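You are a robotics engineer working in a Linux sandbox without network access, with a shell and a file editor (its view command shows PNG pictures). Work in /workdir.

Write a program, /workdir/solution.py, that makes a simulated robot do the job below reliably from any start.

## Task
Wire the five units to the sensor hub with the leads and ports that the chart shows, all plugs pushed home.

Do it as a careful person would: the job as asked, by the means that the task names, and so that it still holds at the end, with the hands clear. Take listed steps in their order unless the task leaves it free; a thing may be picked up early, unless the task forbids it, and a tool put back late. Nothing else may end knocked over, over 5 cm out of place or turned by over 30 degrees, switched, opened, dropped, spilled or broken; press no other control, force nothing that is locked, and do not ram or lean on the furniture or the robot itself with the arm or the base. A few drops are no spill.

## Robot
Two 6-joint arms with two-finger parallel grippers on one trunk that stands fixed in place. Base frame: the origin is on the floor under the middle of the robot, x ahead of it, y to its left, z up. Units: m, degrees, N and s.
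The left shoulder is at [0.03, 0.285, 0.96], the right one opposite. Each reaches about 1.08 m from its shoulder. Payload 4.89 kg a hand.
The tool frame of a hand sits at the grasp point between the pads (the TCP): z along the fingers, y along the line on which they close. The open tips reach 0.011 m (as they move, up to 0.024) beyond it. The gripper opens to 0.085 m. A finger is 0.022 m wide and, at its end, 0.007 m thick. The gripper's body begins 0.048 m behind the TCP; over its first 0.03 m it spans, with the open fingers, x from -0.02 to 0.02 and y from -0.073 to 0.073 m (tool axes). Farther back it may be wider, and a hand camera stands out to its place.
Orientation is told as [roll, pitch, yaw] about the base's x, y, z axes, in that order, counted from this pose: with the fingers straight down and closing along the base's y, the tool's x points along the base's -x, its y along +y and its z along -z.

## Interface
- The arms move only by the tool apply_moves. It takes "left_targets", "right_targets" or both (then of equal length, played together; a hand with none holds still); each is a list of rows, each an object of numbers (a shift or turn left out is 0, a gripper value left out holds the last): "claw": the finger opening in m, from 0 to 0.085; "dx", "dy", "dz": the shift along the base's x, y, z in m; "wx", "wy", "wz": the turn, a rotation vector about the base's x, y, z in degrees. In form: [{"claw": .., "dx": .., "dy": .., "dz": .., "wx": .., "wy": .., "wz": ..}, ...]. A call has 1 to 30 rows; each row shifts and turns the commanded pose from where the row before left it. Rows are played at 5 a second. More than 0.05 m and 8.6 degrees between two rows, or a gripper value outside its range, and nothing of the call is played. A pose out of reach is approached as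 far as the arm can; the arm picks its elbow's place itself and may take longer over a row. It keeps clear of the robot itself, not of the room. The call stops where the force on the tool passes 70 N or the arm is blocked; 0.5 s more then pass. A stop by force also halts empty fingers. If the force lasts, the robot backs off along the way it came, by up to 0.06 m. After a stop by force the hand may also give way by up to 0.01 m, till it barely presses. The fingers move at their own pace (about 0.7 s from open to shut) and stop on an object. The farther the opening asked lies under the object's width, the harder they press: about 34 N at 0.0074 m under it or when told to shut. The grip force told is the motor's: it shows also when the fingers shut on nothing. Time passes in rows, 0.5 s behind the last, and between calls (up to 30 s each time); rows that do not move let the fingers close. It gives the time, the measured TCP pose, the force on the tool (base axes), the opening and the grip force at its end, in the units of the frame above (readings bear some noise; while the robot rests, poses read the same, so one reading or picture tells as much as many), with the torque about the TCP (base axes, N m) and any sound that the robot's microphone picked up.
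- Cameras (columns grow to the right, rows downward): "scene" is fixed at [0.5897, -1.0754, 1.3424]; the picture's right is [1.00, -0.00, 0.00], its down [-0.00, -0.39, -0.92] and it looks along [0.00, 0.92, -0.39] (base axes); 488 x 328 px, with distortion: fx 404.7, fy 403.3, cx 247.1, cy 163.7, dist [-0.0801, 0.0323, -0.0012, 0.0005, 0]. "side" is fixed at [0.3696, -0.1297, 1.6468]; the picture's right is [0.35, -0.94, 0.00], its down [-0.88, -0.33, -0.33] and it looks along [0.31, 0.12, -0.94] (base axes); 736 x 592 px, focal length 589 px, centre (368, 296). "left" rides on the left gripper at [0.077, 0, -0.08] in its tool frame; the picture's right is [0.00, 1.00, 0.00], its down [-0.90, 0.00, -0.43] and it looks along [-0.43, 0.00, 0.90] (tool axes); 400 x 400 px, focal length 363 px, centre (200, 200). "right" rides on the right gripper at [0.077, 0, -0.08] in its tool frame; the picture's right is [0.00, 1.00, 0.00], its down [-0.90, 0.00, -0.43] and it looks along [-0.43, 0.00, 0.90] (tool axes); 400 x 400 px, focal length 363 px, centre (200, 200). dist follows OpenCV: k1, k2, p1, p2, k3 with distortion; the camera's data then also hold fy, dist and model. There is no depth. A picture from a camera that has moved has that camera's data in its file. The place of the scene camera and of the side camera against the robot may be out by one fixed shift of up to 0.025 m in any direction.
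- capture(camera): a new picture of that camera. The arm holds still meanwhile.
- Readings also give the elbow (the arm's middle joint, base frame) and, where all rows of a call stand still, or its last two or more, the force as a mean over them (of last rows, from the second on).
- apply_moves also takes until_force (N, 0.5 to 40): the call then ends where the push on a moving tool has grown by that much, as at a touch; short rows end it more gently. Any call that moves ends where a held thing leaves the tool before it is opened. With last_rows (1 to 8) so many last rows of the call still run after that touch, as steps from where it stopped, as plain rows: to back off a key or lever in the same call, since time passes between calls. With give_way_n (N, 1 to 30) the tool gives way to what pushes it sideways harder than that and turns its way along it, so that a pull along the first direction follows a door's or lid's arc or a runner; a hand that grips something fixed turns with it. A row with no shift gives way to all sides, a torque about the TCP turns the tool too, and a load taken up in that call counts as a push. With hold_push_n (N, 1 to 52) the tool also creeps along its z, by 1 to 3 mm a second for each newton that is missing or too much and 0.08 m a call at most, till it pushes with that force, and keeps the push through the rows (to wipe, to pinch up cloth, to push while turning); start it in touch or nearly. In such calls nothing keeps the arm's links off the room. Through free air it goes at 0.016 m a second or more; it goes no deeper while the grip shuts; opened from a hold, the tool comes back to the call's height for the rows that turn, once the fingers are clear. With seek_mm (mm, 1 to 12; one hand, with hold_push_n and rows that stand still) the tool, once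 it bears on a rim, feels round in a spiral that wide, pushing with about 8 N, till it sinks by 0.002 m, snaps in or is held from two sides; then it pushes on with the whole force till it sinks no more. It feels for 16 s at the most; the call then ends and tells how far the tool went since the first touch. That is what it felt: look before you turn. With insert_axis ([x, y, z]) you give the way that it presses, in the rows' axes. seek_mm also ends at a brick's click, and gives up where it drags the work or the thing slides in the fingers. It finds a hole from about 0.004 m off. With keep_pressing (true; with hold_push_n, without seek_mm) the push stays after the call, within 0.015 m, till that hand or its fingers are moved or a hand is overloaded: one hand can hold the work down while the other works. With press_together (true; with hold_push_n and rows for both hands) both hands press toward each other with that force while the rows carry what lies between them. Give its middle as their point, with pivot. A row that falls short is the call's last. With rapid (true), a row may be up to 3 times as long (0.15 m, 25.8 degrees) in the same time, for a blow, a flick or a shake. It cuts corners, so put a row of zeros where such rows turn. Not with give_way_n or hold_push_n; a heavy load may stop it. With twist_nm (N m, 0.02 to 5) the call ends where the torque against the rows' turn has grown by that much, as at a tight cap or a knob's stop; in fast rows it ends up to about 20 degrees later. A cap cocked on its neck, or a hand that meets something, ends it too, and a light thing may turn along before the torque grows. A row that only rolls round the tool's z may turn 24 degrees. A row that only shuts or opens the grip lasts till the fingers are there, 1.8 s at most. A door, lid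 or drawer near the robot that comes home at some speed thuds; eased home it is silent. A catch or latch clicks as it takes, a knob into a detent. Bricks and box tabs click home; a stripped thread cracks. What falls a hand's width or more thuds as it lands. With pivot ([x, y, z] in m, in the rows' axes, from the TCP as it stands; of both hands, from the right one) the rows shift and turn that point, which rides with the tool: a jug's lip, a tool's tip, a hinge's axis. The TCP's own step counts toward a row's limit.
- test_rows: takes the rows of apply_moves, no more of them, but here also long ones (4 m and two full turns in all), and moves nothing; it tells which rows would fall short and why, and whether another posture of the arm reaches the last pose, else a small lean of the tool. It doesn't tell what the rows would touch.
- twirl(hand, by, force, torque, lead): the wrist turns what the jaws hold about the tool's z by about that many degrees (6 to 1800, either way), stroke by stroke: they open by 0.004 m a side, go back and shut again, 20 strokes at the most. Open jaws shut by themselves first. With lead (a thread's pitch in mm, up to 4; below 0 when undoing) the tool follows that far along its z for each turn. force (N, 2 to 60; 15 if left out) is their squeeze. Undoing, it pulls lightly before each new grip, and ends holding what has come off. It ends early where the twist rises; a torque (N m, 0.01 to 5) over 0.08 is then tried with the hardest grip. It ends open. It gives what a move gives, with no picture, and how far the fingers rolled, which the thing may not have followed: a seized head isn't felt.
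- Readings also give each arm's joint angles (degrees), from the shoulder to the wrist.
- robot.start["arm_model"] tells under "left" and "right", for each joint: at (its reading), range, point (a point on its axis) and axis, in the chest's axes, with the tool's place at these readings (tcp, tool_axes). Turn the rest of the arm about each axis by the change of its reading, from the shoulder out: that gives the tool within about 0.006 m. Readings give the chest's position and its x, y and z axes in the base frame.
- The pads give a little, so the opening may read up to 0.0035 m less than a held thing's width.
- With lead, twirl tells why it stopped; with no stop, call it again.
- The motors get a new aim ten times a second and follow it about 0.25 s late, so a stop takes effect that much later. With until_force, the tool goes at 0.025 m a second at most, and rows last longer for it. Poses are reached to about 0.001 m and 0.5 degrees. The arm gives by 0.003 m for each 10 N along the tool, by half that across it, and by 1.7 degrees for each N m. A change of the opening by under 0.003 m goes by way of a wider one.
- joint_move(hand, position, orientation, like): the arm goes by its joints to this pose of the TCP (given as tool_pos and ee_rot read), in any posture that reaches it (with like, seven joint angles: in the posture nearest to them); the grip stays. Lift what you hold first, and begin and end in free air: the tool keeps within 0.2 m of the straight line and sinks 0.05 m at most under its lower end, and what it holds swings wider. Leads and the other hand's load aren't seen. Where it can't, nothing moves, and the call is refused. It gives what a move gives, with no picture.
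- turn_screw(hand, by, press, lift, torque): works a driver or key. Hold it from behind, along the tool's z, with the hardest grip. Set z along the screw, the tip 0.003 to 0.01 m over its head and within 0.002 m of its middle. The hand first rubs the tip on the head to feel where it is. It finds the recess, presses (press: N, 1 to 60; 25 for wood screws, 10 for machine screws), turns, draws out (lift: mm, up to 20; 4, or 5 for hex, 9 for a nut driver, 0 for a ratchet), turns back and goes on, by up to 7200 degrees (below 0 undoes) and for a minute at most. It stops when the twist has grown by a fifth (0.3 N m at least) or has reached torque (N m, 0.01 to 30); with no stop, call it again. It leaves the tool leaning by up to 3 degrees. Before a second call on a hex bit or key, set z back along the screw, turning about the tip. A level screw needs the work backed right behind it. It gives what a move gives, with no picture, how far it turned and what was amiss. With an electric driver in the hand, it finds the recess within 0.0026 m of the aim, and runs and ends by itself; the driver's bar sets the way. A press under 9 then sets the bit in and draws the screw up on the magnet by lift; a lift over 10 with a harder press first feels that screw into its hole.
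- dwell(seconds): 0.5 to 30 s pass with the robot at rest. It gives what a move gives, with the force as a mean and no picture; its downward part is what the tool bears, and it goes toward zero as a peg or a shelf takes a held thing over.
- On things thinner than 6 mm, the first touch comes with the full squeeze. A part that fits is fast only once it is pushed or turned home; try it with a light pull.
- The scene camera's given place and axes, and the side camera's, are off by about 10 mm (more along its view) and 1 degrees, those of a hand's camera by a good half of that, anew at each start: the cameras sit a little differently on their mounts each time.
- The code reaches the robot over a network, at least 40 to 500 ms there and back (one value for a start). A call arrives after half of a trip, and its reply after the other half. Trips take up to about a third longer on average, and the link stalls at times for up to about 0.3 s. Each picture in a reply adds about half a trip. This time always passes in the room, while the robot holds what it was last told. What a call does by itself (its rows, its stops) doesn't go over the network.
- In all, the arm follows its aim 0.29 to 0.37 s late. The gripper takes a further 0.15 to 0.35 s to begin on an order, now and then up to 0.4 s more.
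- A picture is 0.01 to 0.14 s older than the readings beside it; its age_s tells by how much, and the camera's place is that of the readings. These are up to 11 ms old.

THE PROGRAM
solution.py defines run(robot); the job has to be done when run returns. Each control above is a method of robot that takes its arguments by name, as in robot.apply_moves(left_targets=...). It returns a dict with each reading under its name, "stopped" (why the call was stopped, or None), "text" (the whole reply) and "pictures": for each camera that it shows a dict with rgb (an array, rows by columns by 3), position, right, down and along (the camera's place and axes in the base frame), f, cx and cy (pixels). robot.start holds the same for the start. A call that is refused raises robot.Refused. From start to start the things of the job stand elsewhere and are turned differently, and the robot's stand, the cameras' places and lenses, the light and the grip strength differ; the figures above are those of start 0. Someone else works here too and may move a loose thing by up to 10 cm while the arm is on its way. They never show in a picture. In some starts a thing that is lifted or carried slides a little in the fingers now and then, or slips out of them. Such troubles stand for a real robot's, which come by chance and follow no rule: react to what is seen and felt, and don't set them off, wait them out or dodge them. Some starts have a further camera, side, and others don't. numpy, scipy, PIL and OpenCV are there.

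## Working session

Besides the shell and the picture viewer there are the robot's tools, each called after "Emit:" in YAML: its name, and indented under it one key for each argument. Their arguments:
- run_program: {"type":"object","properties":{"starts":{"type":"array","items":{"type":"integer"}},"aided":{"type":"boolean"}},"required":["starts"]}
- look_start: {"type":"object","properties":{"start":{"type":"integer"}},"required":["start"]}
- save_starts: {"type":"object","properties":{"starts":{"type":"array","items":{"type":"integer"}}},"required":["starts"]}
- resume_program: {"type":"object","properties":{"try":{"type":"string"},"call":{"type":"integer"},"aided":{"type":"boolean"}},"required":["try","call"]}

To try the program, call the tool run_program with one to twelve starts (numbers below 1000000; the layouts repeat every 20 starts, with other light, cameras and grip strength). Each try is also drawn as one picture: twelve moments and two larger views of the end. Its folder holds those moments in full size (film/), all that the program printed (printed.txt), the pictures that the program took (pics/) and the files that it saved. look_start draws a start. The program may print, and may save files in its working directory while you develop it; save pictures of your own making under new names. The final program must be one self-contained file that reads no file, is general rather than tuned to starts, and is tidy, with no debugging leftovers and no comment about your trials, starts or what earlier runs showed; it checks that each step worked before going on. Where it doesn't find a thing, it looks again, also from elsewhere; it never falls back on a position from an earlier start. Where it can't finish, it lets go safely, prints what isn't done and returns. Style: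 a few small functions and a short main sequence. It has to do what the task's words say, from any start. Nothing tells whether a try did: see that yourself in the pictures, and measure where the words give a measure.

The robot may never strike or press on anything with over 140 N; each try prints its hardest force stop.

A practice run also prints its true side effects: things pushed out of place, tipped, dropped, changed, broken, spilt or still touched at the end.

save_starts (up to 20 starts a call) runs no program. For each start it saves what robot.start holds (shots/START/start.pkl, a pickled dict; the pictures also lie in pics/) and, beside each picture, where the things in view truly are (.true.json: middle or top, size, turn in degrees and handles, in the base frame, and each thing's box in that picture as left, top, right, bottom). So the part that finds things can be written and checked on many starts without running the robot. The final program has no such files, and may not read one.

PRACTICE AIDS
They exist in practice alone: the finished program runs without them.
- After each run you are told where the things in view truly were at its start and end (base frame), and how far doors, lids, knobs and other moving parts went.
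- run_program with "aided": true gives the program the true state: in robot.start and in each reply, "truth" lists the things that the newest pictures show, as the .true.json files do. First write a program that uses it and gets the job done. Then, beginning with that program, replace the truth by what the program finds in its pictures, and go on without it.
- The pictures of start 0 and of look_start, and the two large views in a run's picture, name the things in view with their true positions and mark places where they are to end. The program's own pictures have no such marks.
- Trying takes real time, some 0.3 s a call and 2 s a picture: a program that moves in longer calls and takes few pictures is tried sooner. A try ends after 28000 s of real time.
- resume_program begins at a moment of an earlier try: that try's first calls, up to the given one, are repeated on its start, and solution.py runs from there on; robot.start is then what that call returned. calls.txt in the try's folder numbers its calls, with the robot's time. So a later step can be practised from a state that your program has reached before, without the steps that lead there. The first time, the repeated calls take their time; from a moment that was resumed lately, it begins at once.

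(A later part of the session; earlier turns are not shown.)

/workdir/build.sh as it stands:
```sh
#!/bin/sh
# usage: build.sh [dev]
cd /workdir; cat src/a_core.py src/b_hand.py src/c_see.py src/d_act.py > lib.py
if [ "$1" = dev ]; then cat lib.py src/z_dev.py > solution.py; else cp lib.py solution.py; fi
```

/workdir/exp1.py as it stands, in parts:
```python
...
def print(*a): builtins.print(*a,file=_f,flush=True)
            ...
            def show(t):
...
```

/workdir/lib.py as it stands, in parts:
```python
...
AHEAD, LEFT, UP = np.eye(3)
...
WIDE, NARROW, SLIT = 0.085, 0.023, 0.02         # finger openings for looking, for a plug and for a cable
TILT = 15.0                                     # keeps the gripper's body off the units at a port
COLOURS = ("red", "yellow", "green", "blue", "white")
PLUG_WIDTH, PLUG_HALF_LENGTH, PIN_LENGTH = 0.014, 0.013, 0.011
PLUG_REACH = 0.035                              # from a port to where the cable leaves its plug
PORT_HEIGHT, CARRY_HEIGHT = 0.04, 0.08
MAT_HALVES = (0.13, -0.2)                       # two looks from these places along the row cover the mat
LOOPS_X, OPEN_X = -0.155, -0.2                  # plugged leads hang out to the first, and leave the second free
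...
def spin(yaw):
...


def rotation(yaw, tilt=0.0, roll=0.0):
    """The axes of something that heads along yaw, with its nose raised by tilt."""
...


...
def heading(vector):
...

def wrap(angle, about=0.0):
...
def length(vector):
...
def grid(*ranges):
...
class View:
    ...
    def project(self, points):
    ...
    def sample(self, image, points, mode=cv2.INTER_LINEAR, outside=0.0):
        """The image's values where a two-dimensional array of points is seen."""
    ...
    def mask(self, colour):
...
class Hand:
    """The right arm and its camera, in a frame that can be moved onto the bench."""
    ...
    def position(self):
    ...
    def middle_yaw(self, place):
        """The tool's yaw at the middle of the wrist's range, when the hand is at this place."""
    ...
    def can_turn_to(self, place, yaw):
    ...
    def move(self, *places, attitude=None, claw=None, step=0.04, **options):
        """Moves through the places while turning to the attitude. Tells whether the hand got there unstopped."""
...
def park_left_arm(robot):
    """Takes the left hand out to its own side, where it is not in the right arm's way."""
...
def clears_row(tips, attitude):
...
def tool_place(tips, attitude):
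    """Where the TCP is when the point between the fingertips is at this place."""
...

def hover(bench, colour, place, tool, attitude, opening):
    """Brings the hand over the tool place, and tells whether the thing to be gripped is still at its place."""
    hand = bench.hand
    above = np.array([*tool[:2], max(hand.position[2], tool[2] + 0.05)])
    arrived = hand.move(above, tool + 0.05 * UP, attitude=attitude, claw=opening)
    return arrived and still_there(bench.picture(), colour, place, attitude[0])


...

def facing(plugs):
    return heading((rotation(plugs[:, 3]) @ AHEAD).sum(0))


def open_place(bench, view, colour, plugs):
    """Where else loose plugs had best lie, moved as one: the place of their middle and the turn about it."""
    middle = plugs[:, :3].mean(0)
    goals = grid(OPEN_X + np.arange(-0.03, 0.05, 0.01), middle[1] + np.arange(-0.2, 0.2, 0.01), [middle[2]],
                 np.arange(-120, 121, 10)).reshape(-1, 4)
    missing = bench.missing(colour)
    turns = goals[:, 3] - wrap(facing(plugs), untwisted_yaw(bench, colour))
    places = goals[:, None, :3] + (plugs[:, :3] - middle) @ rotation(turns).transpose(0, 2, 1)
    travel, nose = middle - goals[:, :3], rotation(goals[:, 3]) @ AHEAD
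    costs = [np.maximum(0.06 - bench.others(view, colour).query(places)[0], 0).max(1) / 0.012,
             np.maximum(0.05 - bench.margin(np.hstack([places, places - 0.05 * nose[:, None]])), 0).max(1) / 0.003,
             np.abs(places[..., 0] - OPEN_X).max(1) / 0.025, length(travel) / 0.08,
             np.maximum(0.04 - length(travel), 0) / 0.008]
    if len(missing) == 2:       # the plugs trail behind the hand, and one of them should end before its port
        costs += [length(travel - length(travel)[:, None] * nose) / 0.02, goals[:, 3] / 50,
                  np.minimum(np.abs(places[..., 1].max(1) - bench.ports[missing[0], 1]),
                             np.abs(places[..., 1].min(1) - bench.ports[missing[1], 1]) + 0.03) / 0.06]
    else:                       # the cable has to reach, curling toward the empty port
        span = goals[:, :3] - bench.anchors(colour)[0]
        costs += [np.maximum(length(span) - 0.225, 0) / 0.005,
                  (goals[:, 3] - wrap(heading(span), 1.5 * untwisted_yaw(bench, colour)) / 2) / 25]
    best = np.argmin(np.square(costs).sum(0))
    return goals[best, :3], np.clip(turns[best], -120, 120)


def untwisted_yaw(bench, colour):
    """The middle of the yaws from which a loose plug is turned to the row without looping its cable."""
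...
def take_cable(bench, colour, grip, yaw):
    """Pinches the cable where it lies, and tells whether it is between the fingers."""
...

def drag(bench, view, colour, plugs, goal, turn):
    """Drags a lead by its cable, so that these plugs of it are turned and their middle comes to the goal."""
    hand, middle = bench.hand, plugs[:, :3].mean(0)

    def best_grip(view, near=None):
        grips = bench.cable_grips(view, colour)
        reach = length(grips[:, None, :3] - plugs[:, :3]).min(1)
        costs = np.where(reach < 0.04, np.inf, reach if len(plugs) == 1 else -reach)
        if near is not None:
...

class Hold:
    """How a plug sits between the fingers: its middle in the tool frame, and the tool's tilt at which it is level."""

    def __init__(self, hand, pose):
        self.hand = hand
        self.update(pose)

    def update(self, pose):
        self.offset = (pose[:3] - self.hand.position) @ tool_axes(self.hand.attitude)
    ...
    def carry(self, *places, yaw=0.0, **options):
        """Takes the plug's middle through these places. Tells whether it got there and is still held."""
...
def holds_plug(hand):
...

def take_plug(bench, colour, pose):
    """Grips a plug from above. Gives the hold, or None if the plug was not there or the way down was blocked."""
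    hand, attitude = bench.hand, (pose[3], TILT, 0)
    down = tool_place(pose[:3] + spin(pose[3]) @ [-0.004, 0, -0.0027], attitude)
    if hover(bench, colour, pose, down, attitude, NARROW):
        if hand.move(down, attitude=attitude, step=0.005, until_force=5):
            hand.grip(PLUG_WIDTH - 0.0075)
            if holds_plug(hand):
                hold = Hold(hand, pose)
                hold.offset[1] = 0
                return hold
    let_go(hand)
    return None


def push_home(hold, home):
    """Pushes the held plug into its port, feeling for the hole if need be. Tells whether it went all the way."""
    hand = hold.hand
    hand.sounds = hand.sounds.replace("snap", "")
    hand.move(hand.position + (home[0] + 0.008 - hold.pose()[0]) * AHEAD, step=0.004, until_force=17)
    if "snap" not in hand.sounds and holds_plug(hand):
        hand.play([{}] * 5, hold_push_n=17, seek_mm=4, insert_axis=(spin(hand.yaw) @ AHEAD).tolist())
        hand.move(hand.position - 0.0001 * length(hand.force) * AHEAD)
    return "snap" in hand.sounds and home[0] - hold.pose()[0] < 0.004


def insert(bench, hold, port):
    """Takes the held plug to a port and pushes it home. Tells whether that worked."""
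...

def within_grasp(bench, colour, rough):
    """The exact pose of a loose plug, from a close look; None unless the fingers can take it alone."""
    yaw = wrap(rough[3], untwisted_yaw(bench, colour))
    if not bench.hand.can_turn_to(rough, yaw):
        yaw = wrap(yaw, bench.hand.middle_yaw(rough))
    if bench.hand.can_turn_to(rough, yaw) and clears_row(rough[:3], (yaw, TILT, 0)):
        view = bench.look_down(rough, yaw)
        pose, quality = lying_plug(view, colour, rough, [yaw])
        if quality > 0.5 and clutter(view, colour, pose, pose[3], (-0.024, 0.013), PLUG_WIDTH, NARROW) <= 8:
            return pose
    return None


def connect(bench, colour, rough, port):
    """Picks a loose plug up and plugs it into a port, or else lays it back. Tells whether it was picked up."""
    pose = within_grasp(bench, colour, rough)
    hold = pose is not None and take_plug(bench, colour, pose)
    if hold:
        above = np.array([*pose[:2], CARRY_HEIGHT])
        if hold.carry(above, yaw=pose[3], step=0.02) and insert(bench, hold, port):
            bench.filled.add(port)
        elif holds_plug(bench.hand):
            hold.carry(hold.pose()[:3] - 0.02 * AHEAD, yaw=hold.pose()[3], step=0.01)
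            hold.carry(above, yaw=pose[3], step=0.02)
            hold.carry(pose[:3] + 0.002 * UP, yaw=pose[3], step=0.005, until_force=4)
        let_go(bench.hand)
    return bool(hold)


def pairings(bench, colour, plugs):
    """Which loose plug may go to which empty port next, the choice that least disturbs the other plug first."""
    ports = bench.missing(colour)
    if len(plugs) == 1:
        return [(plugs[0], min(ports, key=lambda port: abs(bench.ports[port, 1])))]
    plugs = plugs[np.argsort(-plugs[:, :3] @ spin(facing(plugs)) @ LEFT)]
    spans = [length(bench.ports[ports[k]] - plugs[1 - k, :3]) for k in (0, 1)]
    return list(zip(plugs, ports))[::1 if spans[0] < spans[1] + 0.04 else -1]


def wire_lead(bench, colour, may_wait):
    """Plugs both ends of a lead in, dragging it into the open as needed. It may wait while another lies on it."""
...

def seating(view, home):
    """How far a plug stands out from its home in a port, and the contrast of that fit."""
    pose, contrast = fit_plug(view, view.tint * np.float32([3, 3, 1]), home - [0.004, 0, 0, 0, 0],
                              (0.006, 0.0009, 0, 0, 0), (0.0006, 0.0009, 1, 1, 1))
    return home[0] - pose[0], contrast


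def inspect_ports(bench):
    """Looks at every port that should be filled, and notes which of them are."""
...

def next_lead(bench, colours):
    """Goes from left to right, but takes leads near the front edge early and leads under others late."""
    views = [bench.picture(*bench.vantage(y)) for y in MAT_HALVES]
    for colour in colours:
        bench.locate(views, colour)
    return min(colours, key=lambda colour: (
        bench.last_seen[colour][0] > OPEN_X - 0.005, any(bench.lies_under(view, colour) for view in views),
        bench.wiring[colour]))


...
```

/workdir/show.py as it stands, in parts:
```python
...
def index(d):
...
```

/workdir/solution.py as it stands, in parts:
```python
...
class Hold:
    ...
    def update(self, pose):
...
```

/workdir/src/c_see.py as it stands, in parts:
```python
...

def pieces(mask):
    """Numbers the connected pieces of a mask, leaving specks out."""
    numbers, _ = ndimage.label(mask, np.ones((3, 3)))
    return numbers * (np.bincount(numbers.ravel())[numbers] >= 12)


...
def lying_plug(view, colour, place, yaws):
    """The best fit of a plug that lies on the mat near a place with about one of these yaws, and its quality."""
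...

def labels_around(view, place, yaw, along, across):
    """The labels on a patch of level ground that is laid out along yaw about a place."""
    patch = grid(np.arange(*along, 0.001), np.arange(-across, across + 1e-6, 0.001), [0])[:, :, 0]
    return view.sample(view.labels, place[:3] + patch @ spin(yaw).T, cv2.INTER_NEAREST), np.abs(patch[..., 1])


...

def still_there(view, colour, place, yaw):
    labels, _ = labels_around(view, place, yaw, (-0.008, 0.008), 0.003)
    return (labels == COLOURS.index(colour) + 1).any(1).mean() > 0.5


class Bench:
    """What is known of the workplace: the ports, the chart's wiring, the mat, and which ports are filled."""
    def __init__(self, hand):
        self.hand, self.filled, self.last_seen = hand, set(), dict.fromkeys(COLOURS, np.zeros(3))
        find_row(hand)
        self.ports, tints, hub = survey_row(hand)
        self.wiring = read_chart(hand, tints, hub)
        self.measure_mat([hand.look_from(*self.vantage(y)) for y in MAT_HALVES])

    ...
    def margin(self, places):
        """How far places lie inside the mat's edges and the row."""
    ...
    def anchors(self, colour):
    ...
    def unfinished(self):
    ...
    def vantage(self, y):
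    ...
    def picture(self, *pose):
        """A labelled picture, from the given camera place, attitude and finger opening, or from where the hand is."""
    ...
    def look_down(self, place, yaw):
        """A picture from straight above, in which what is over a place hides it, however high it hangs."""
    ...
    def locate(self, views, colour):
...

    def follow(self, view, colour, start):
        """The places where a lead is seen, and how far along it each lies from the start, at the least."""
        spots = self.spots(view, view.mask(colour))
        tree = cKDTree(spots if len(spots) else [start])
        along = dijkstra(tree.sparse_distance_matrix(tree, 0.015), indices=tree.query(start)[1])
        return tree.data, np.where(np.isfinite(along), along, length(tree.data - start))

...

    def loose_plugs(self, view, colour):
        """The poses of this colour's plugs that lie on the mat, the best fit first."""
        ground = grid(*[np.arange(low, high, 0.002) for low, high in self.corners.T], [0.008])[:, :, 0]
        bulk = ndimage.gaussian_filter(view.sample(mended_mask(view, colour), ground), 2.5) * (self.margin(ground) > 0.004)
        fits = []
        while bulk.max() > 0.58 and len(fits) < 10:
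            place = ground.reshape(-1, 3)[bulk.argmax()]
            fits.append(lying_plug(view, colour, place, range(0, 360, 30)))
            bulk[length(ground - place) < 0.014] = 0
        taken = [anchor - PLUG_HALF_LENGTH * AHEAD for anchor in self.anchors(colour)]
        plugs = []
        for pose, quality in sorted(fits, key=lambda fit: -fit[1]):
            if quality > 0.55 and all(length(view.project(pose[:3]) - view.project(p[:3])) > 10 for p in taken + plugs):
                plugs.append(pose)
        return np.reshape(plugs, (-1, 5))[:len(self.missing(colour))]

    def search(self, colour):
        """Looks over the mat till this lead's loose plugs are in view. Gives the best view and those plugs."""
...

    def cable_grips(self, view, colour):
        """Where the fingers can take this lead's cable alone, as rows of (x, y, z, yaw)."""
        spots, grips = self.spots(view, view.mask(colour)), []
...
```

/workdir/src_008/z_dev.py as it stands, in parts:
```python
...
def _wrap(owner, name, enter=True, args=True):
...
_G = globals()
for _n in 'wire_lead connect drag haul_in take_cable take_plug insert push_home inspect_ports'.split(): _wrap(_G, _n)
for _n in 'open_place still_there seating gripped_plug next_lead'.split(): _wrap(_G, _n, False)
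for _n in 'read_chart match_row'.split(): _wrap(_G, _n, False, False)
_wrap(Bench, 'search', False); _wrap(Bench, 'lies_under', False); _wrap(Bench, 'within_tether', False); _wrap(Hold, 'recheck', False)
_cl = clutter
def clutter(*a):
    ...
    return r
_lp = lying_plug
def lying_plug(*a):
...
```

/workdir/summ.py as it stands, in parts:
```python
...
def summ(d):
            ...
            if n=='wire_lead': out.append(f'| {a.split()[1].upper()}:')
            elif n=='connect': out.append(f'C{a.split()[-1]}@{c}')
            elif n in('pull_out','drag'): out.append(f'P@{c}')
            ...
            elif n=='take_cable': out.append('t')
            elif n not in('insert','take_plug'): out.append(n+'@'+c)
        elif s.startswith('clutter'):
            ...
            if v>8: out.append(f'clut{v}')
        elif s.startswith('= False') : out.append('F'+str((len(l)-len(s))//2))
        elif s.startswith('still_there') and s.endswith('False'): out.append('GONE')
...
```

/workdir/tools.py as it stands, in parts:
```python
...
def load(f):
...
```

View /workdir/v/a.png

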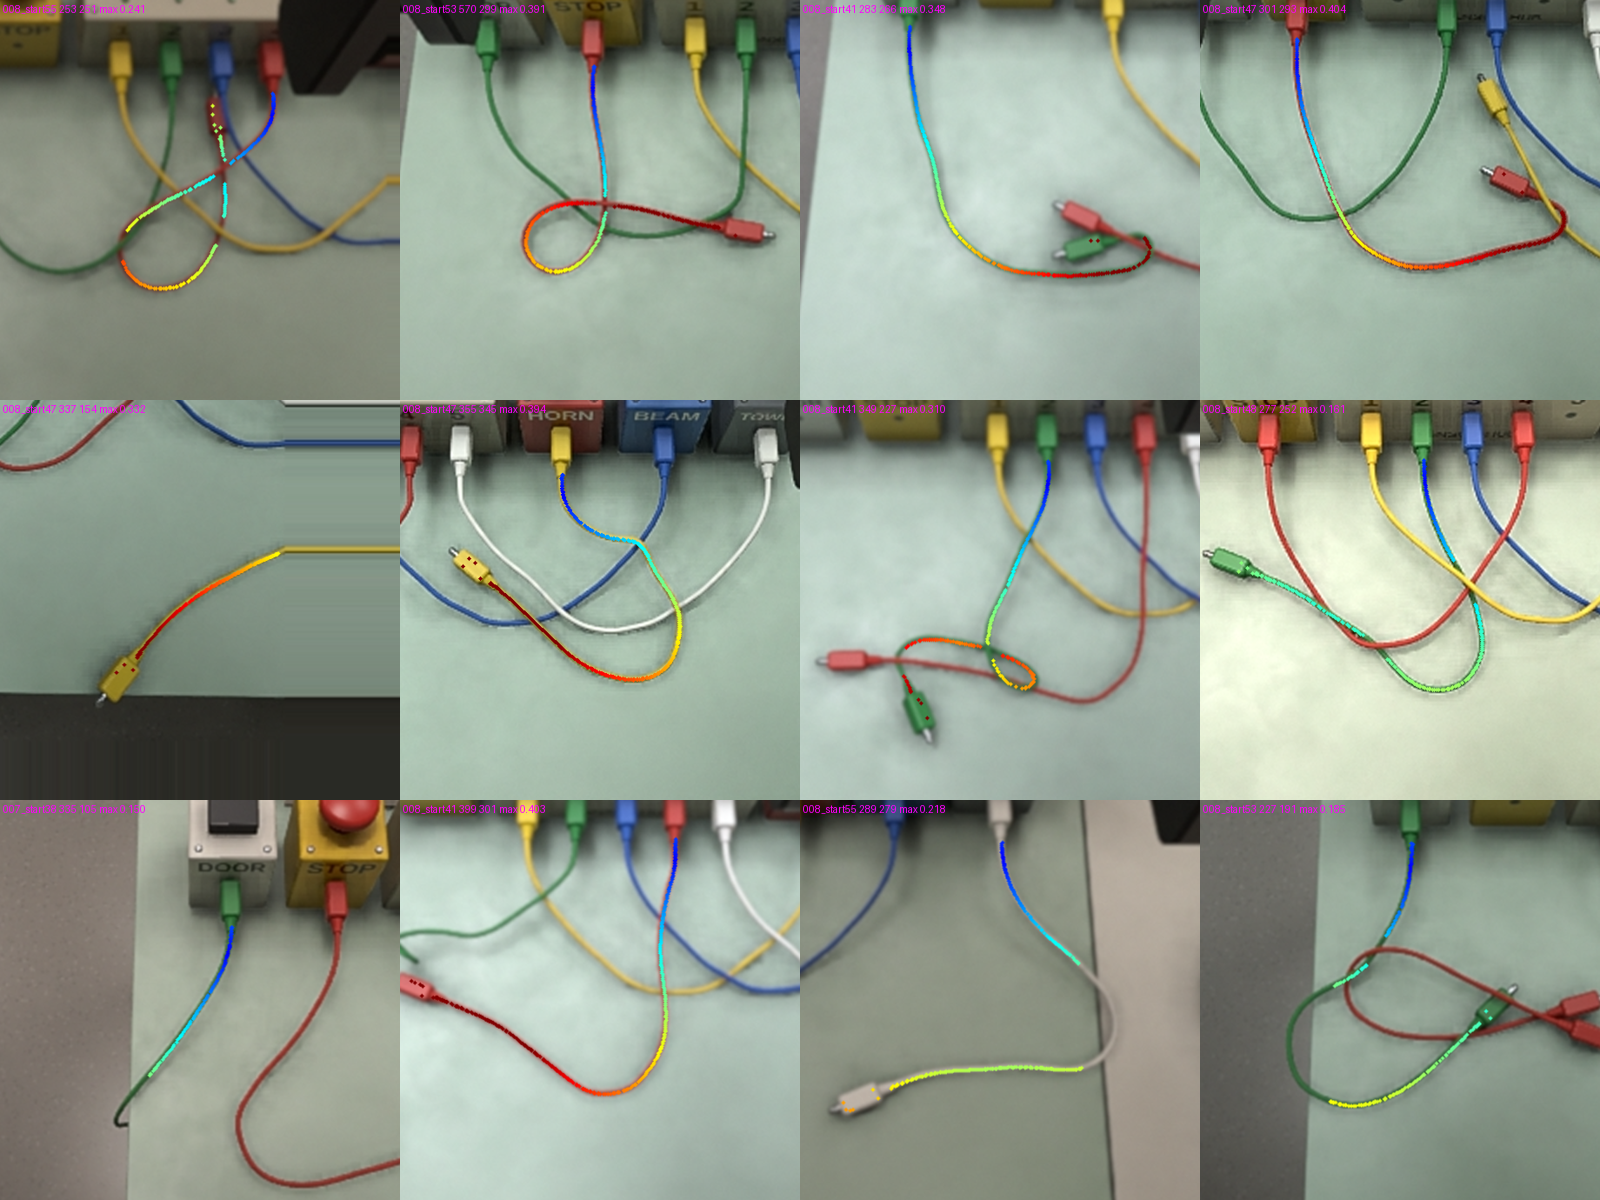

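```bash
cd /workdir && python3 - <<'E'
p='src/c_see.py'; s=open(p).read()
def sub(a,b,new):
    global s
    i=s.index(a); j=s.index(b,i) if b else len(s); s=s[:i]+new+s[j:]
sub('def still_there','def still_there','''def run_up(view, colour, pose):
    """How far ahead of a plug the fingers should come down, to slide back onto it; None if it is hemmed in."""
    if clutter(view, colour, pose, (-0.018, 0.009), PLUG_WIDTH, NARROW) <= 20:
        return 0.0
    aheads = np.arange(0.005, 0.056, 0.005)
    costs = [clutter(view, colour, pose, (a - 0.026, a + 0.009), PLUG_WIDTH, NARROW) + 400 * a for a in aheads]
    return aheads[np.argmin(costs)] if min(costs) < 115 else None


def along_cable(points, start):
    """How far along a cable each of its points lies from the start at the least, going straight on at crossings."""
    steps, direct = points[:, None, :3] - points[:, :3], length(points[:, :2] - start[:2])
    askew = (np.abs(wrap(2 * (heading(steps) - points[:, 3]))) > 50) & (length(steps) > 0.003)
    costs = (length(steps) + (askew | askew.T) + 1e-6) * (length(steps) < 0.05)     # a whole 1 for each sidestep
    along = dijkstra(costs, indices=np.argmin(direct)) + direct.min()
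    return np.maximum(np.nan_to_num(along, posinf=0) % 1, direct)


''')
sub('def labels_around','def run_up','''def labels_around(view, spot, along, across):
    """The labels on a patch of level ground that is laid out about a spot (x, y, z, yaw), and how far aside each is."""
    patch = grid(np.arange(*along, 0.001), np.arange(-across, across + 1e-6, 0.001), [0])[:, :, 0]
    return view.sample(view.labels, spot[:3] + patch @ spin(spot[3]).T, cv2.INTER_NEAREST), np.abs(patch[..., 1])


def clutter(view, colour, spot, along, width, opening):
    """The area (mm2) of leads that lie where the fingers come down beside a thing of this width, or across it."""
    labels, aside = labels_around(view, spot, along, opening / 2 + 0.009)
    foreign = (labels != COLOURS.index(colour) + 1) & (labels != 5)     # highlights on the thing itself look white
    return ((labels > 0) & (foreign | (aside > width / 2 + 0.003))).sum()


''')
s=s.replace('''def still_there(view, colour, place, yaw):
    labels, _ = labels_around(view, place, yaw, (-0.008, 0.008), 0.003)''','''def still_there(view, colour, spot):
    labels, _ = labels_around(view, spot, (-0.008, 0.008), 0.003)''')
s=s.replace('''dict.fromkeys(COLOURS, np.zeros(3))
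''','''dict.fromkeys(COLOURS, np.zeros(3))
        self.pinched = {colour: [] for colour in COLOURS}
''')
sub('    def follow','    def loose_plugs','''    def cable(self, view, colour):
        """Points along the middle of a lead's cable, as rows of (x, y, z, yaw)."""
        spots, points = self.spots(view, view.mask(colour)), []
        for near in cKDTree(spots).query_ball_point(spots[::4], 0.009):
            spread, axes = np.linalg.eigh(np.cov(spots[near].T, bias=True))
            if spread[2] > 0.004 ** 2 and spread[1] < 0.0024 ** 2:
                points.append([*spots[near].mean(0), heading(axes[:, 2])])
        return np.reshape(points, (-1, 4))

    def can_pinch(self, view, colour, points):
        """At which of these points the fingers can take the cable alone."""
        return np.array([self.margin(point) > 0.016 and clears_row(point[:3], (wrap(2 * point[3]) / 2, 0, 0))
                         and clutter(view, colour, point, (-0.013, 0.014), 0.009, SLIT) < 3 for point in points], bool)

    def within_tether(self, colour, cable, grip, goal):
        """The place nearest to a goal where a point of the cable can be taken without pulling at its plugged end."""
        for anchor in self.anchors(colour):
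            boot = np.array([anchor[0] - PLUG_REACH, anchor[1], goal[2]])
            slack = 0.9 * along_cable(cable, boot)[np.argmin(length(cable[:, :3] - grip[:3]))]
            goal = boot + (goal - boot) * np.clip(slack / length(goal - boot), 0.3, 1)
        return goal

    def overlap(self, view, colour):
        """Whether a lead touches another loose one, and the area of its least piece if that one lies across it."""
        mat = np.zeros(view.labels.shape, np.uint8)
        corners = grid(*self.corners.T, [0]).reshape(-1, 3)
        cv2.fillConvexPoly(mat, cv2.convexHull(view.project(corners).astype(np.int32)), 1)
        own = pieces(view.mask(colour) * mat)
        others = sum((pieces(view.mask(c) * mat) for c in self.unfinished() if c != colour), 0 * own)
        areas = [(own == k).sum() for k in set(own[ndimage.binary_dilation(others, iterations=4)]) - {0}]
        return len(areas) > 0, min(areas) if len(areas) > 1 else np.inf

''')
sub('\n    def cable_grips',None,'')
open(p,'w').write(s)

p='src/d_act.py'; s=open(p).read()
sub('def hover','def facing','''def hover(bench, colour, spot, tool, attitude, opening):
    """Brings the hand over the tool place, and tells whether the thing to be gripped is still at its spot."""
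    hand = bench.hand
    above = np.array([*tool[:2], max(hand.position[2], tool[2] + 0.05)])
    arrived = hand.move(above, tool + 0.05 * UP, attitude=attitude, claw=opening)
    return arrived and still_there(bench.picture(), colour, spot)


def let_go(hand):
    """Opens the fingers just enough, and takes them straight up."""
    hand.grip(max(NARROW, min(hand.opening, WIDE)))
    hand.move(hand.position + 0.07 * UP, step=0.02)


''')
s=s.replace("np.clip(turns[best], -120, 120)","np.clip(turns[best], -90, 90)")
sub('def drag','class Hold','''def pull_cable(hand, end, turn):
    """Pulls the pinched cable to a place, then opens and turns half way back, so that it is not left hooked."""
    yaw = hand.attitude[0]
    hand.move(hand.position + 0.012 * UP, step=0.006)
    hand.move(np.array([*end[:2], hand.position[2]]), attitude=(yaw + turn, 0, 0), step=0.01, until_force=3.5)
    hand.grip(2 * SLIT)
    hand.move(hand.position + 0.005 * UP, attitude=((yaw + hand.attitude[0]) / 2, 0, 0))


def drag(bench, view, colour, plugs, goal, turn):
    """Drags a lead by its cable, so that these plugs of it are turned and their middle comes to the goal."""
    hand, cable = bench.hand, bench.cable(view, colour)

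    def cheapest(view, points, costs):
        free = bench.can_pinch(view, colour, points) & (length(points[:, None, :3] - plugs[:, :3]).min(1) > 0.04)
        return points[free][np.argmin(costs[free])] if free.any() else None

    if len(cable) == 0:
        return
    costs = along_cable(cable, plugs[0]) if len(plugs) == 1 else -length(cable[:, None, :3] - plugs[:, :3]).min(1)
    rough = cheapest(view, cable, costs + sum(0.04 * (length(cable[:, :3] - old) < 0.02) for old in bench.pinched[colour]))
    if rough is None:
        return
    bench.pinched[colour].append(rough[:3])
    yaw = wrap(2 * rough[3], 2 * hand.middle_yaw(rough) - turn) / 2
    close = bench.look_down(rough, yaw)
    points = bench.cable(close, colour)
    grip = cheapest(close, points, length(points[:, :3] - rough[:3]))
    if grip is None or length(grip[:3] - rough[:3]) > 0.04:
        return
    if take_cable(bench, colour, grip, wrap(2 * grip[3], 2 * yaw) / 2):
        end = goal + spin(turn) @ (grip[:3] - plugs[:, :3].mean(0))
        pull_cable(hand, bench.within_tether(colour, cable, grip, end), turn)
        bench.last_seen[colour] = goal
    let_go(hand)


def haul_in(bench, view, colour, plugs):
    """For a plug that is not seen lying on the mat: drags the last of its cable that is seen toward the middle."""
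    cable = bench.cable(view, colour)
    if len(cable):
        start = [*bench.anchors(colour), *plugs, bench.last_seen[colour]][0]
        end = cable[np.argmax(along_cable(cable, start)), :3]
        goal = end + 0.11 * spin(heading(OPEN_X * AHEAD - end)) @ AHEAD
        drag(bench, view, colour, end[None], np.maximum(goal, [OPEN_X, -1, 0]), 0)


''')
sub('def take_plug','def push_home','''def take_plug(bench, colour, pose, ahead):
    """Grips a plug from above. Gives the hold, or None if the plug was not there or the way was blocked.

    Fingers that come down ahead of it slide back onto it, over cables that lie flat, and push other things aside.
    """
    hand, attitude = bench.hand, (pose[3], TILT, 0)
    down = tool_place(pose[:3] + spin(pose[3]) @ [-0.004, 0, 0.0003 if ahead else -0.0027], attitude)
    way = [down + ahead * spin(pose[3]) @ AHEAD, down] if ahead else [down]
    if hover(bench, colour, pose, way[0], attitude, NARROW):
        if all(hand.move(place, attitude=attitude, step=0.005, until_force=5) for place in way):
            hand.grip(PLUG_WIDTH - 0.0075)
            if holds_plug(hand):
                hold = Hold(hand, pose)
                hold.offset[1] = 0
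                return hold
    let_go(hand)
    return None


''')
sub('def within_grasp','def seating','''def within_grasp(bench, colour, rough):
    """From a close look, the exact pose of a loose plug and the fingers' run-up to it; None if it can't be taken."""
    yaw = wrap(rough[3], untwisted_yaw(bench, colour))
    if not bench.hand.can_turn_to(rough, yaw):
        yaw = wrap(yaw, bench.hand.middle_yaw(rough))
    if bench.hand.can_turn_to(rough, yaw) and clears_row(rough[:3], (yaw, TILT, 0)):
        view = bench.look_down(rough, yaw)
        pose, quality = lying_plug(view, colour, rough, [yaw])
        ahead = run_up(view, colour, pose)
        if quality > 0.5 and ahead is not None and clears_row(pose[:3] + ahead * spin(yaw) @ AHEAD, (yaw, TILT, 0)):
            return pose, ahead
    return None


def connect(bench, colour, pose, ahead, port):
    """Picks a loose plug up and plugs it into a port, or else lays it back. Tells whether it was picked up."""
    hold = take_plug(bench, colour, pose, ahead)
    if hold:
        above = np.array([*pose[:2], CARRY_HEIGHT])
        if hold.carry(above, yaw=pose[3], step=0.02) and insert(bench, hold, port):
            bench.filled.add(port)
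        elif holds_plug(bench.hand):
            hold.carry(hold.pose()[:3] - 0.02 * AHEAD, yaw=hold.pose()[3], step=0.01)
            hold.carry(above, yaw=pose[3], step=0.02)
            hold.carry(pose[:3] + 0.002 * UP, yaw=pose[3], step=0.005, until_force=4)
        let_go(bench.hand)
    return bool(hold)


def pairings(bench, colour, plugs):
    """Which loose plug goes to which empty port without crossing the cable, the least disturbing choice first."""
    ports = bench.missing(colour)
    if len(plugs) < 2:
        return [(plug, ports[-int((bench.last_seen[colour] - plug[:3]) @ spin(plug[3]) @ LEFT > 0)]) for plug in plugs]
    behind = plugs[:, :3] - 0.07 * rotation(plugs[:, 3]) @ AHEAD
    plugs = plugs[np.argsort(-behind @ spin(facing(plugs)) @ LEFT)]
    spans = [length(bench.ports[ports[k]] - plugs[1 - k, :3]) for k in (0, 1)]
    return list(zip(plugs, ports))[::1 if spans[0] < spans[1] + 0.04 else -1]


def connect_one(bench, colour, plugs, may_push):
    """Connects one of the loose plugs, one that lies free if there is any. Tells whether one was picked up."""
    crowded = []
    for plug, port in pairings(bench, colour, plugs):
        grasp = within_grasp(bench, colour, plug)
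        if grasp and grasp[1] == 0:
            return connect(bench, colour, *grasp, port)
        if grasp and may_push:
            crowded.append((*grasp, port))
    return bool(crowded) and connect(bench, colour, *min(crowded, key=lambda choice: choice[1]))


def wire_lead(bench, colour, may_wait):
    """Plugs both ends of a lead in, dragging it into the open as needed. It may wait while another lies on it."""
    drags, stuck = 0, False
    for _ in range(8):
        view, plugs = bench.search(colour)
        missing, covered = bench.missing(colour), np.isfinite(bench.overlap(view, colour)[1])
        if "pop" in bench.hand.sounds or stuck and (drags >= 2 or covered and may_wait):
            return
        near_row = len(plugs) < 2 or plugs[:, 0].max() > LOOPS_X
        if stuck or len(missing) == 2 and near_row and drags < 2 and not covered:
            if len(plugs) < len(missing):
                haul_in(bench, view, colour, plugs)
            else:
                drag(bench, view, colour, plugs, *open_place(bench, view, colour, plugs))
            drags, stuck = drags + 1, False
        else:
            stuck = not connect_one(bench, colour, plugs, may_push=not (covered and may_wait))
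        if not bench.missing(colour):
            return


''')
sub('def next_lead',None,'''def next_lead(bench, turns):
    """The lead to work on after those that have had their turns.

    Half-wired leads come first, then those near the front edge, then those that lie on or under another, the upper
    one first, and then the rest from left to right. A lead that gives trouble makes way for the others.
    """
    colours = [colour for colour in bench.unfinished() if [colour] != turns[-1:]] or bench.unfinished()
    if len(colours) == 1:
        return colours[0]
    views = [bench.picture(*bench.vantage(y)) for y in MAT_HALVES]

    def rank(colour):
        bench.locate(views, colour)
        touches, free_end = bench.overlap(max(views, key=lambda view: len(bench.spots(view, view.mask(colour)))), colour)
        return (turns.count(colour) // 2, not bench.anchors(colour), bench.last_seen[colour][0] > OPEN_X - 0.005,
                not touches, -free_end, bench.wiring[colour])

    return min(colours, key=rank)


def wire_all(bench):
    """Works on lead after lead, and looks at the ports whenever all seem filled or a plug was heard to come out."""
    turns = []
    while bench.unfinished() and len(turns) < 24:
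        colour = next_lead(bench, turns)
        wire_lead(bench, colour, may_wait=colour not in turns)
        turns.append(colour)
        if not bench.unfinished() or "pop" in bench.hand.sounds:
            inspect_ports(bench)


def run(robot):
    hand = Hand(robot)
    try:
        park_left_arm(robot)
        bench = Bench(hand)
        wire_all(bench)
        hand.move(np.array([OPEN_X, 0, 0.35]))
        if bench.unfinished():
            print("Not done: these leads are not plugged in at both ends:", ", ".join(bench.unfinished()))
    except (Failed, robot.Refused) as reason:
        let_go(hand)
        print("Not done: the wiring is unfinished, since", reason)
''')
open(p,'w').write(s)

p='src/z_dev.py'; s=open(p).read()
s=s.replace("_wrap(Bench, 'lies_under', False)","_wrap(Bench, 'overlap', False)").replace("'open_place still_there seating gripped_plug next_lead'","'open_place still_there seating gripped_plug next_lead run_up within_grasp'").replace("'wire_lead connect drag haul_in take_cable","'wire_lead connect drag haul_in pull_cable take_cable")
sub("_cl = clutter","_lp = lying","")
open(p,'w').write(s)
p='summ.py'; s=open(p).read()
s=s.replace("out.append(f'C{a.split()[-1]}@{c}')","out.append(f'C{a.split()[-1]}@{c}'+('' if a.split()[-2][-1]==']' or float(a.split()[-2])==0 else f'+{float(a.split()[-2])*1000:.0f}'))").replace("('insert','take_plug')","('insert','take_plug','pull_cable')")
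s=s.replace("        elif s.startswith('= False')","        elif s.startswith('within_grasp'):\n            if s.endswith('None'): out.append('NOGRASP')\n            elif not s.endswith(' 0)'): out.append('crowded')\n        elif s.startswith('= False')")
open(p,'w').write(s)
E
./build.sh dev && cat > t20.py <<'E'
import show,lib,numpy as np,glob
from lib import *
done=set()
for d in sorted(glob.glob('runs/00[678]_*')):
    d=d[5:]; k=int(d[9:])%20
    try: b=show.bench(d); b.mat_tint
    except Exception: continue
    b.filled=set(); V=[show.view(d,33),show.view(d,35)]; it=iter(V*9); b.picture=lambda *a: next(it); turns=[]
    info={c[0]:b.overlap(max(V,key=lambda v:len(b.spots(v,v.mask(c)))),c) for c in COLOURS}
    print(k,d[9:],next_lead(b,[]),{c:str(i[1]) for c,i in info.items() if i[0]},[c for c in COLOURS if b.last_seen[c][0]<OPEN_X-.005])
E
python3 t20.py | sort -n
```

```text
0 0 blue {'r': '535', 'y': '592'} ['blue']
0 20 blue {'r': '556', 'y': '602'} ['blue']
1 41 blue {'r': '585', 'g': '381', 'b': 'inf', 'w': 'inf'} []
2 42 yellow {'y': 'inf', 'b': 'inf'} []
3 43 green {'r': 'inf', 'y': '267'} ['green']
4 24 white {'r': '676', 'y': '550', 'b': 'inf', 'w': '12'} ['white']
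4 4 white {'r': '658', 'y': '507', 'b': 'inf', 'w': '13'} ['white']
5 25 red {'r': 'inf', 'g': '407', 'w': '12'} []
6 26 blue {'b': 'inf', 'w': '213'} []
6 6 blue {'b': 'inf', 'w': '13'} []
7 47 yellow {'r': '446', 'y': '769'} []
7 7 yellow {'r': '487', 'y': '804'} []
8 28 green {'r': '690', 'y': 'inf', 'g': '645'} ['green', 'white']
8 48 green {'r': '678', 'y': 'inf', 'g': 'inf'} ['green', 'white']
9 29 green {'y': 'inf', 'b': '725', 'w': '581'} ['green']
10 50 white {'r': '554', 'g': '113', 'b': '691', 'w': '13'} ['white']
11 51 green {} []
12 32 white {'r': '302', 'y': 'inf', 'g': 'inf', 'b': '741', 'w': '15'} ['white']
12 52 white {'r': '281', 'y': 'inf', 'g': '694', 'b': '722', 'w': '664'} ['white']
13 53 yellow {'r': '197', 'y': 'inf', 'g': '433', 'b': 'inf', 'w': 'inf'} []
14 54 white {'y': 'inf'} ['white']
15 55 white {'r': 'inf', 'w': '12'} ['white']
17 37 red {'r': 'inf', 'y': 'inf'} []
18 38 green {'r': '638', 'y': '53', 'g': 'inf', 'b': '84'} ['green']
18 58 green {'r': '619', 'y': '55', 'g': 'inf', 'b': '89'} ['green']
```

View /workdir/v/layouts.png

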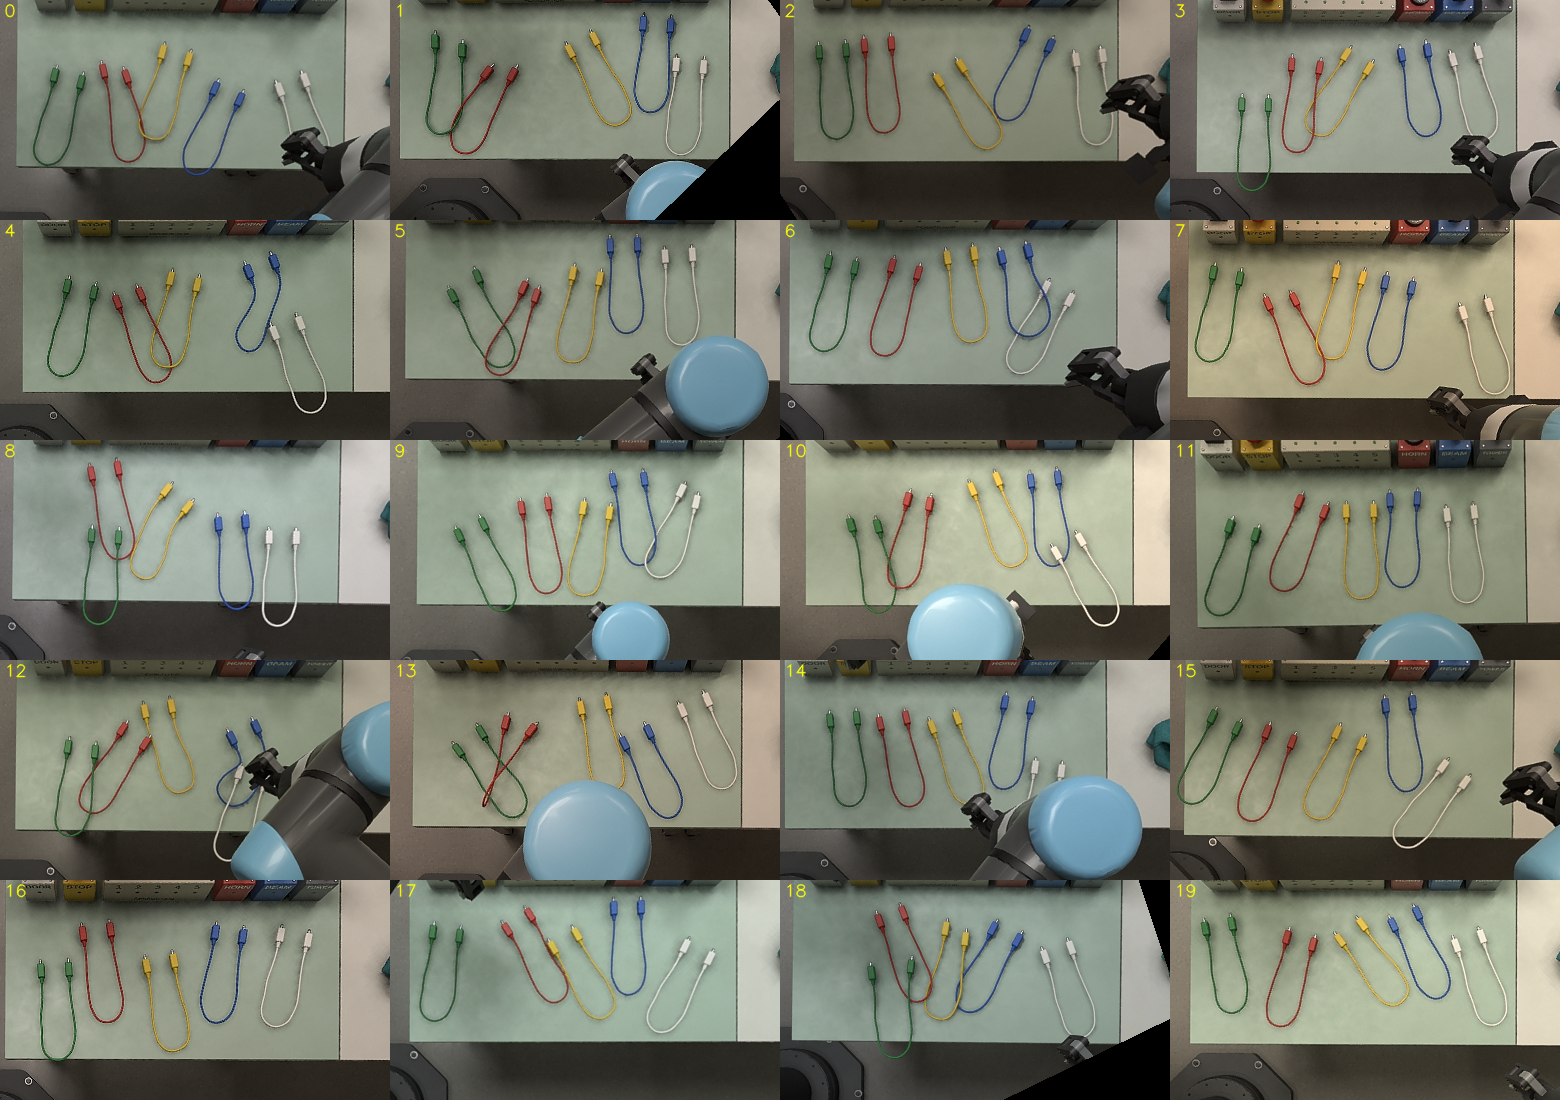

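```bash
cd /workdir && python3 - <<'E'
p='src/c_see.py'; s=open(p).read()
s=s.replace('def pieces(mask):','def pieces(mask, least=12):').replace("[numbers] >= 12)","[numbers] >= least)")
s=s.replace("own = pieces(view.mask(colour) * mat)","own = pieces(view.mask(colour) * mat, 45)").replace("pieces(view.mask(c) * mat) for","pieces(view.mask(c) * mat, 45) for")
open(p,'w').write(s)
E
cat > resume.py <<'E'
"""python3 resume.py 008_start53:237:{1,2} ... [extra.py] -> solution.py that skips the survey; picks the state by the start's time"""
import sys,pickle,subprocess,re,numpy as np
S=[];extra=''
for a in sys.argv[1:]:
    if a.endswith('.py'): extra=open(a).read(); continue
    d,n,filled=a.split(':'); P=pickle.load(open(f'runs/{d}/log.pkl','rb'))
    v=min(P.pop('views'),key=lambda v:abs(v['n']-int(n))); P['t']=v['t']; P['bench']['filled']=eval(filled); S.append(P); print(d,v['n'],v['t'])
subprocess.run(['./build.sh','dev'])
open('solution.py','a').write(f'''
def _resumed(self, hand):
    _P = min(_pk.loads({pickle.dumps(S)!r}), key=lambda P: abs(P['t'] - hand.reply['t']))
    _S['bench'] = self; self.__dict__.update(_P['bench']); self.hand = hand; self.pinched = {{c: [] for c in COLOURS}}
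    hand.origin, hand.yaw, hand.mount_error = _P['origin'], _P['yaw'], _P['mount']
Bench.__init__ = _resumed
park_left_arm = lambda robot: None
'''+extra)
E
python3 resume.py '008_start53:233:{2,7,4,8,6,9,0}' '008_start53:566:{2,7,4,8,6,9,0,3,1}' '008_start55:225:{9,0,3,4,8,2,7,5}' '008_start41:279:{2,7,4,8,0,5,9,6}'; sed -n '230,235p;565,567p' runs/008_start53/calls.txt | cut -c1-120; python3 t20.py | sort -n | awk '$1==4||$1==6||$1==13||$1==12'
```

```text
008_start53 233 509.6
008_start53 566 1230.3
008_start55 225 478.9
008_start41 279 546.9
230 506.6 s apply_moves
231 507.0 s capture
232 509.6 s apply_moves
233 509.9 s capture
234 512.1 s apply_moves
235 512.5 s capture
565 1230.3 s apply_moves
566 1230.5 s capture
567 1235.6 s apply_moves
4 24 white {'r': '676', 'y': '550', 'b': 'inf', 'w': 'inf'} ['white']
4 4 white {'r': '658', 'y': '507', 'b': 'inf', 'w': 'inf'} ['white']
6 26 blue {'b': 'inf', 'w': '213'} []
6 6 blue {'b': 'inf', 'w': '202'} []
12 32 white {'r': '302', 'y': 'inf', 'g': 'inf', 'b': '741', 'w': '700'} ['white']
12 52 white {'r': '281', 'y': 'inf', 'g': 'inf', 'b': '722', 'w': '664'} ['white']
13 53 yellow {'r': '197', 'y': 'inf', 'g': '433', 'b': 'inf'} []
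```

Emit:
resume_program:
  try: "008_start53"
  call: 233

```text
start 53: the program ran to its end; ended at 864 s after 160 calls; force stops 0; side effects: none; picture: runs/010_start53/film.png
truly, at the start (base frame, m): green lead middle [0.5, 0.035, 0.746]; green plug middle [0.489, 0.141, 0.747], turned -9.0 degrees; green plug middle [0.547, 0.134, 0.748], turned -14.0 degrees; red lead middle [0.514, 0.051, 0.76]; red plug middle [0.594, 0.114, 0.747], turned -98.0 degrees; red plug middle [0.619, 0.068, 0.748], turned 8.0 degrees; white lead middle [0.846, -0.222, 0.743]; white plug middle [0.859, -0.115, 0.747], turned -22.0 degrees; white plug middle [0.909, -0.135, 0.747], turned -22.0 degrees; blue lead middle [0.724, -0.187, 0.743]; blue plug middle [0.732, -0.081, 0.747], turned -19.0 degrees; blue plug middle [0.783, -0.099, 0.747], turned -19.0 degrees; yellow lead middle [0.686, -0.072, 0.743]; yellow plug middle [0.72, 0.029, 0.747], turned -34.0 degrees; yellow plug middle [0.765, -0.001, 0.747], turned -34.0 degrees; wiring chart middle [0.9, 0.221, 0.873], turned -45.0 degrees
truly, at the end (base frame, m): green lead middle [0.584, 0.15, 0.77]; green plug middle [0.706, 0.131, 0.78], turned -46.0 degrees; green plug middle [0.576, 0.26, 0.781], turned -43.0 degrees; red lead middle [0.614, 0.104, 0.773]; red plug middle [0.629, 0.208, 0.78], turned -45.0 degrees; red plug middle [0.756, 0.08, 0.78], turned -46.0 degrees; white lead middle [0.8, -0.086, 0.764]; white plug middle [0.782, 0.054, 0.781], turned -45.0 degrees; white plug middle [0.94, -0.103, 0.78], turned -45.0 degrees; blue lead middle [0.749, -0.033, 0.762]; blue plug middle [0.731, 0.105, 0.78], turned -45.0 degrees; blue plug middle [0.887, -0.05, 0.78], turned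 -45.0 degrees; yellow lead middle [0.697, 0.019, 0.759]; yellow plug middle [0.68, 0.156, 0.78], turned -45.0 degrees; yellow plug middle [0.834, 0.003, 0.78], turned -45.0 degrees
```

Emit:
resume_program:
  try: "008_start53"
  call: 566

```text
start 53: the program ran to its end; ended at 1946 s after 337 calls; force stops 0; side effects: none; picture: runs/011_start53/film.png
truly, at the start (base frame, m): green lead middle [0.5, 0.035, 0.746]; green plug middle [0.489, 0.141, 0.747], turned -9.0 degrees; green plug middle [0.547, 0.134, 0.748], turned -14.0 degrees; red lead middle [0.514, 0.051, 0.76]; red plug middle [0.594, 0.114, 0.747], turned -98.0 degrees; red plug middle [0.619, 0.068, 0.748], turned 8.0 degrees; white lead middle [0.846, -0.222, 0.743]; white plug middle [0.859, -0.115, 0.747], turned -22.0 degrees; white plug middle [0.909, -0.135, 0.747], turned -22.0 degrees; blue lead middle [0.724, -0.187, 0.743]; blue plug middle [0.732, -0.081, 0.747], turned -19.0 degrees; blue plug middle [0.783, -0.099, 0.747], turned -19.0 degrees; yellow lead middle [0.686, -0.072, 0.743]; yellow plug middle [0.72, 0.029, 0.747], turned -34.0 degrees; yellow plug middle [0.765, -0.001, 0.747], turned -34.0 degrees; wiring chart middle [0.9, 0.221, 0.873], turned -45.0 degrees
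truly, at the end (base frame, m): green lead middle [0.574, 0.131, 0.761]; green plug middle [0.576, 0.261, 0.779], turned -45.0 degrees; green plug middle [0.706, 0.131, 0.78], turned -46.0 degrees; red lead middle [0.636, 0.086, 0.771]; red plug middle [0.754, 0.078, 0.781], turned -45.0 degrees; red plug middle [0.629, 0.208, 0.78], turned -45.0 degrees; white lead middle [0.802, -0.088, 0.762]; white plug middle [0.783, 0.054, 0.78], turned -43.0 degrees; white plug middle [0.94, -0.103, 0.78], turned -45.0 degrees; blue lead middle [0.749, -0.033, 0.761]; blue plug middle [0.731, 0.105, 0.78], turned -45.0 degrees; blue plug middle [0.887, -0.05, 0.78], turned -45.0 degrees; yellow lead middle [0.692, 0.02, 0.76]; yellow plug middle [0.68, 0.154, 0.78], turned -42.0 degrees; yellow plug middle [0.833, 0.003, 0.78], turned -49.0 degrees
```

Emit:
resume_program:
  try: "008_start55"
  call: 225

```text
start 55: the program ran to its end; ended at 941 s after 219 calls; force stops 0; side effects: none; picture: runs/012_start55/film.png
truly, at the start (base frame, m): green lead middle [0.327, 0.061, 0.743]; green plug middle [0.415, 0.121, 0.747], turned -70.0 degrees; green plug middle [0.434, 0.07, 0.747], turned -70.0 degrees; red lead middle [0.387, -0.042, 0.743]; red plug middle [0.471, 0.025, 0.747], turned -66.0 degrees; red plug middle [0.493, -0.025, 0.747], turned -66.0 degrees; white lead middle [0.573, -0.311, 0.743]; white plug middle [0.672, -0.268, 0.747], turned -81.0 degrees; white plug middle [0.68, -0.322, 0.747], turned -81.0 degrees; blue lead middle [0.633, -0.202, 0.743]; blue plug middle [0.675, -0.104, 0.747], turned -38.0 degrees; blue plug middle [0.718, -0.137, 0.747], turned -38.0 degrees; yellow lead middle [0.482, -0.136, 0.743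]; yellow plug middle [0.569, -0.073, 0.747], turned -69.0 degrees; yellow plug middle [0.588, -0.124, 0.747], turned -69.0 degrees; wiring chart middle [0.794, 0.115, 0.873], turned -45.0 degrees
truly, at the end (base frame, m): green lead middle [0.471, 0.024, 0.76]; green plug middle [0.47, 0.155, 0.78], turned -44.0 degrees; green plug middle [0.6, 0.025, 0.78], turned -45.0 degrees; red lead middle [0.524, -0.008, 0.774]; red plug middle [0.649, -0.027, 0.781], turned -46.0 degrees; red plug middle [0.523, 0.102, 0.78], turned -45.0 degrees; white lead middle [0.701, -0.195, 0.762]; white plug middle [0.676, -0.052, 0.78], turned -44.0 degrees; white plug middle [0.834, -0.209, 0.78], turned -45.0 degrees; blue lead middle [0.654, -0.143, 0.761]; blue plug middle [0.625, -0.001, 0.78], turned -43.0 degrees; blue plug middle [0.781, -0.156, 0.78], turned -45.0 degrees; yellow lead middle [0.59, -0.088, 0.762]; yellow plug middle [0.574, 0.05, 0.78], turned -45.0 degrees; yellow plug middle [0.728, -0.103, 0.78], turned -45.0 degrees
```

Emit:
resume_program:
  try: "008_start41"
  call: 279

```text
start 41: the program ran to its end; ended at 1307 s after 393 calls; force stops 0; side effects: none; picture: runs/013_start41/film.png
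truly, at the start (base frame, m): green lead middle [0.43, 0.086, 0.744]; green plug middle [0.497, 0.177, 0.747], turned -45.0 degrees; green plug middle [0.522, 0.127, 0.747], turned -48.0 degrees; red lead middle [0.443, 0.013, 0.744]; red plug middle [0.526, 0.061, 0.748], turned -81.0 degrees; red plug middle [0.559, 0.023, 0.747], turned -73.0 degrees; white lead middle [0.738, -0.279, 0.743]; white plug middle [0.801, -0.192, 0.747], turned -50.0 degrees; white plug middle [0.836, -0.233, 0.747], turned -50.0 degrees; blue lead middle [0.752, -0.176, 0.743]; blue plug middle [0.813, -0.088, 0.747], turned -49.0 degrees; blue plug middle [0.848, -0.129, 0.747], turned -49.0 degrees; yellow lead middle [0.666, -0.132, 0.743]; yellow plug middle [0.672, -0.026, 0.747], turned -18.0 degrees; yellow plug middle [0.724, -0.043, 0.747], turned -18.0 degrees; wiring chart middle [0.865, 0.186, 0.873], turned -45.0 degrees
truly, at the end (base frame, m): green lead middle [0.547, 0.092, 0.759]; green plug middle [0.67, 0.095, 0.779], turned -45.0 degrees; green plug middle [0.54, 0.225, 0.78], turned 34.0 degrees; red lead middle [0.594, 0.056, 0.778]; red plug middle [0.593, 0.172, 0.781], turned 135.0 degrees; red plug middle [0.721, 0.045, 0.78], turned 104.0 degrees; white lead middle [0.765, -0.121, 0.764]; white plug middle [0.747, 0.019, 0.78], turned -45.0 degrees; white plug middle [0.904, -0.139, 0.78], turned -45.0 degrees; blue lead middle [0.714, -0.068, 0.762]; blue plug middle [0.696, 0.07, 0.78], turned -45.0 degrees; blue plug middle [0.851, -0.086, 0.78], turned -45.0 degrees; yellow lead middle [0.663, -0.019, 0.759]; yellow plug middle [0.645, 0.121, 0.779], turned -44.0 degrees; yellow plug middle [0.798, -0.032, 0.78], turned -45.0 degrees
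```

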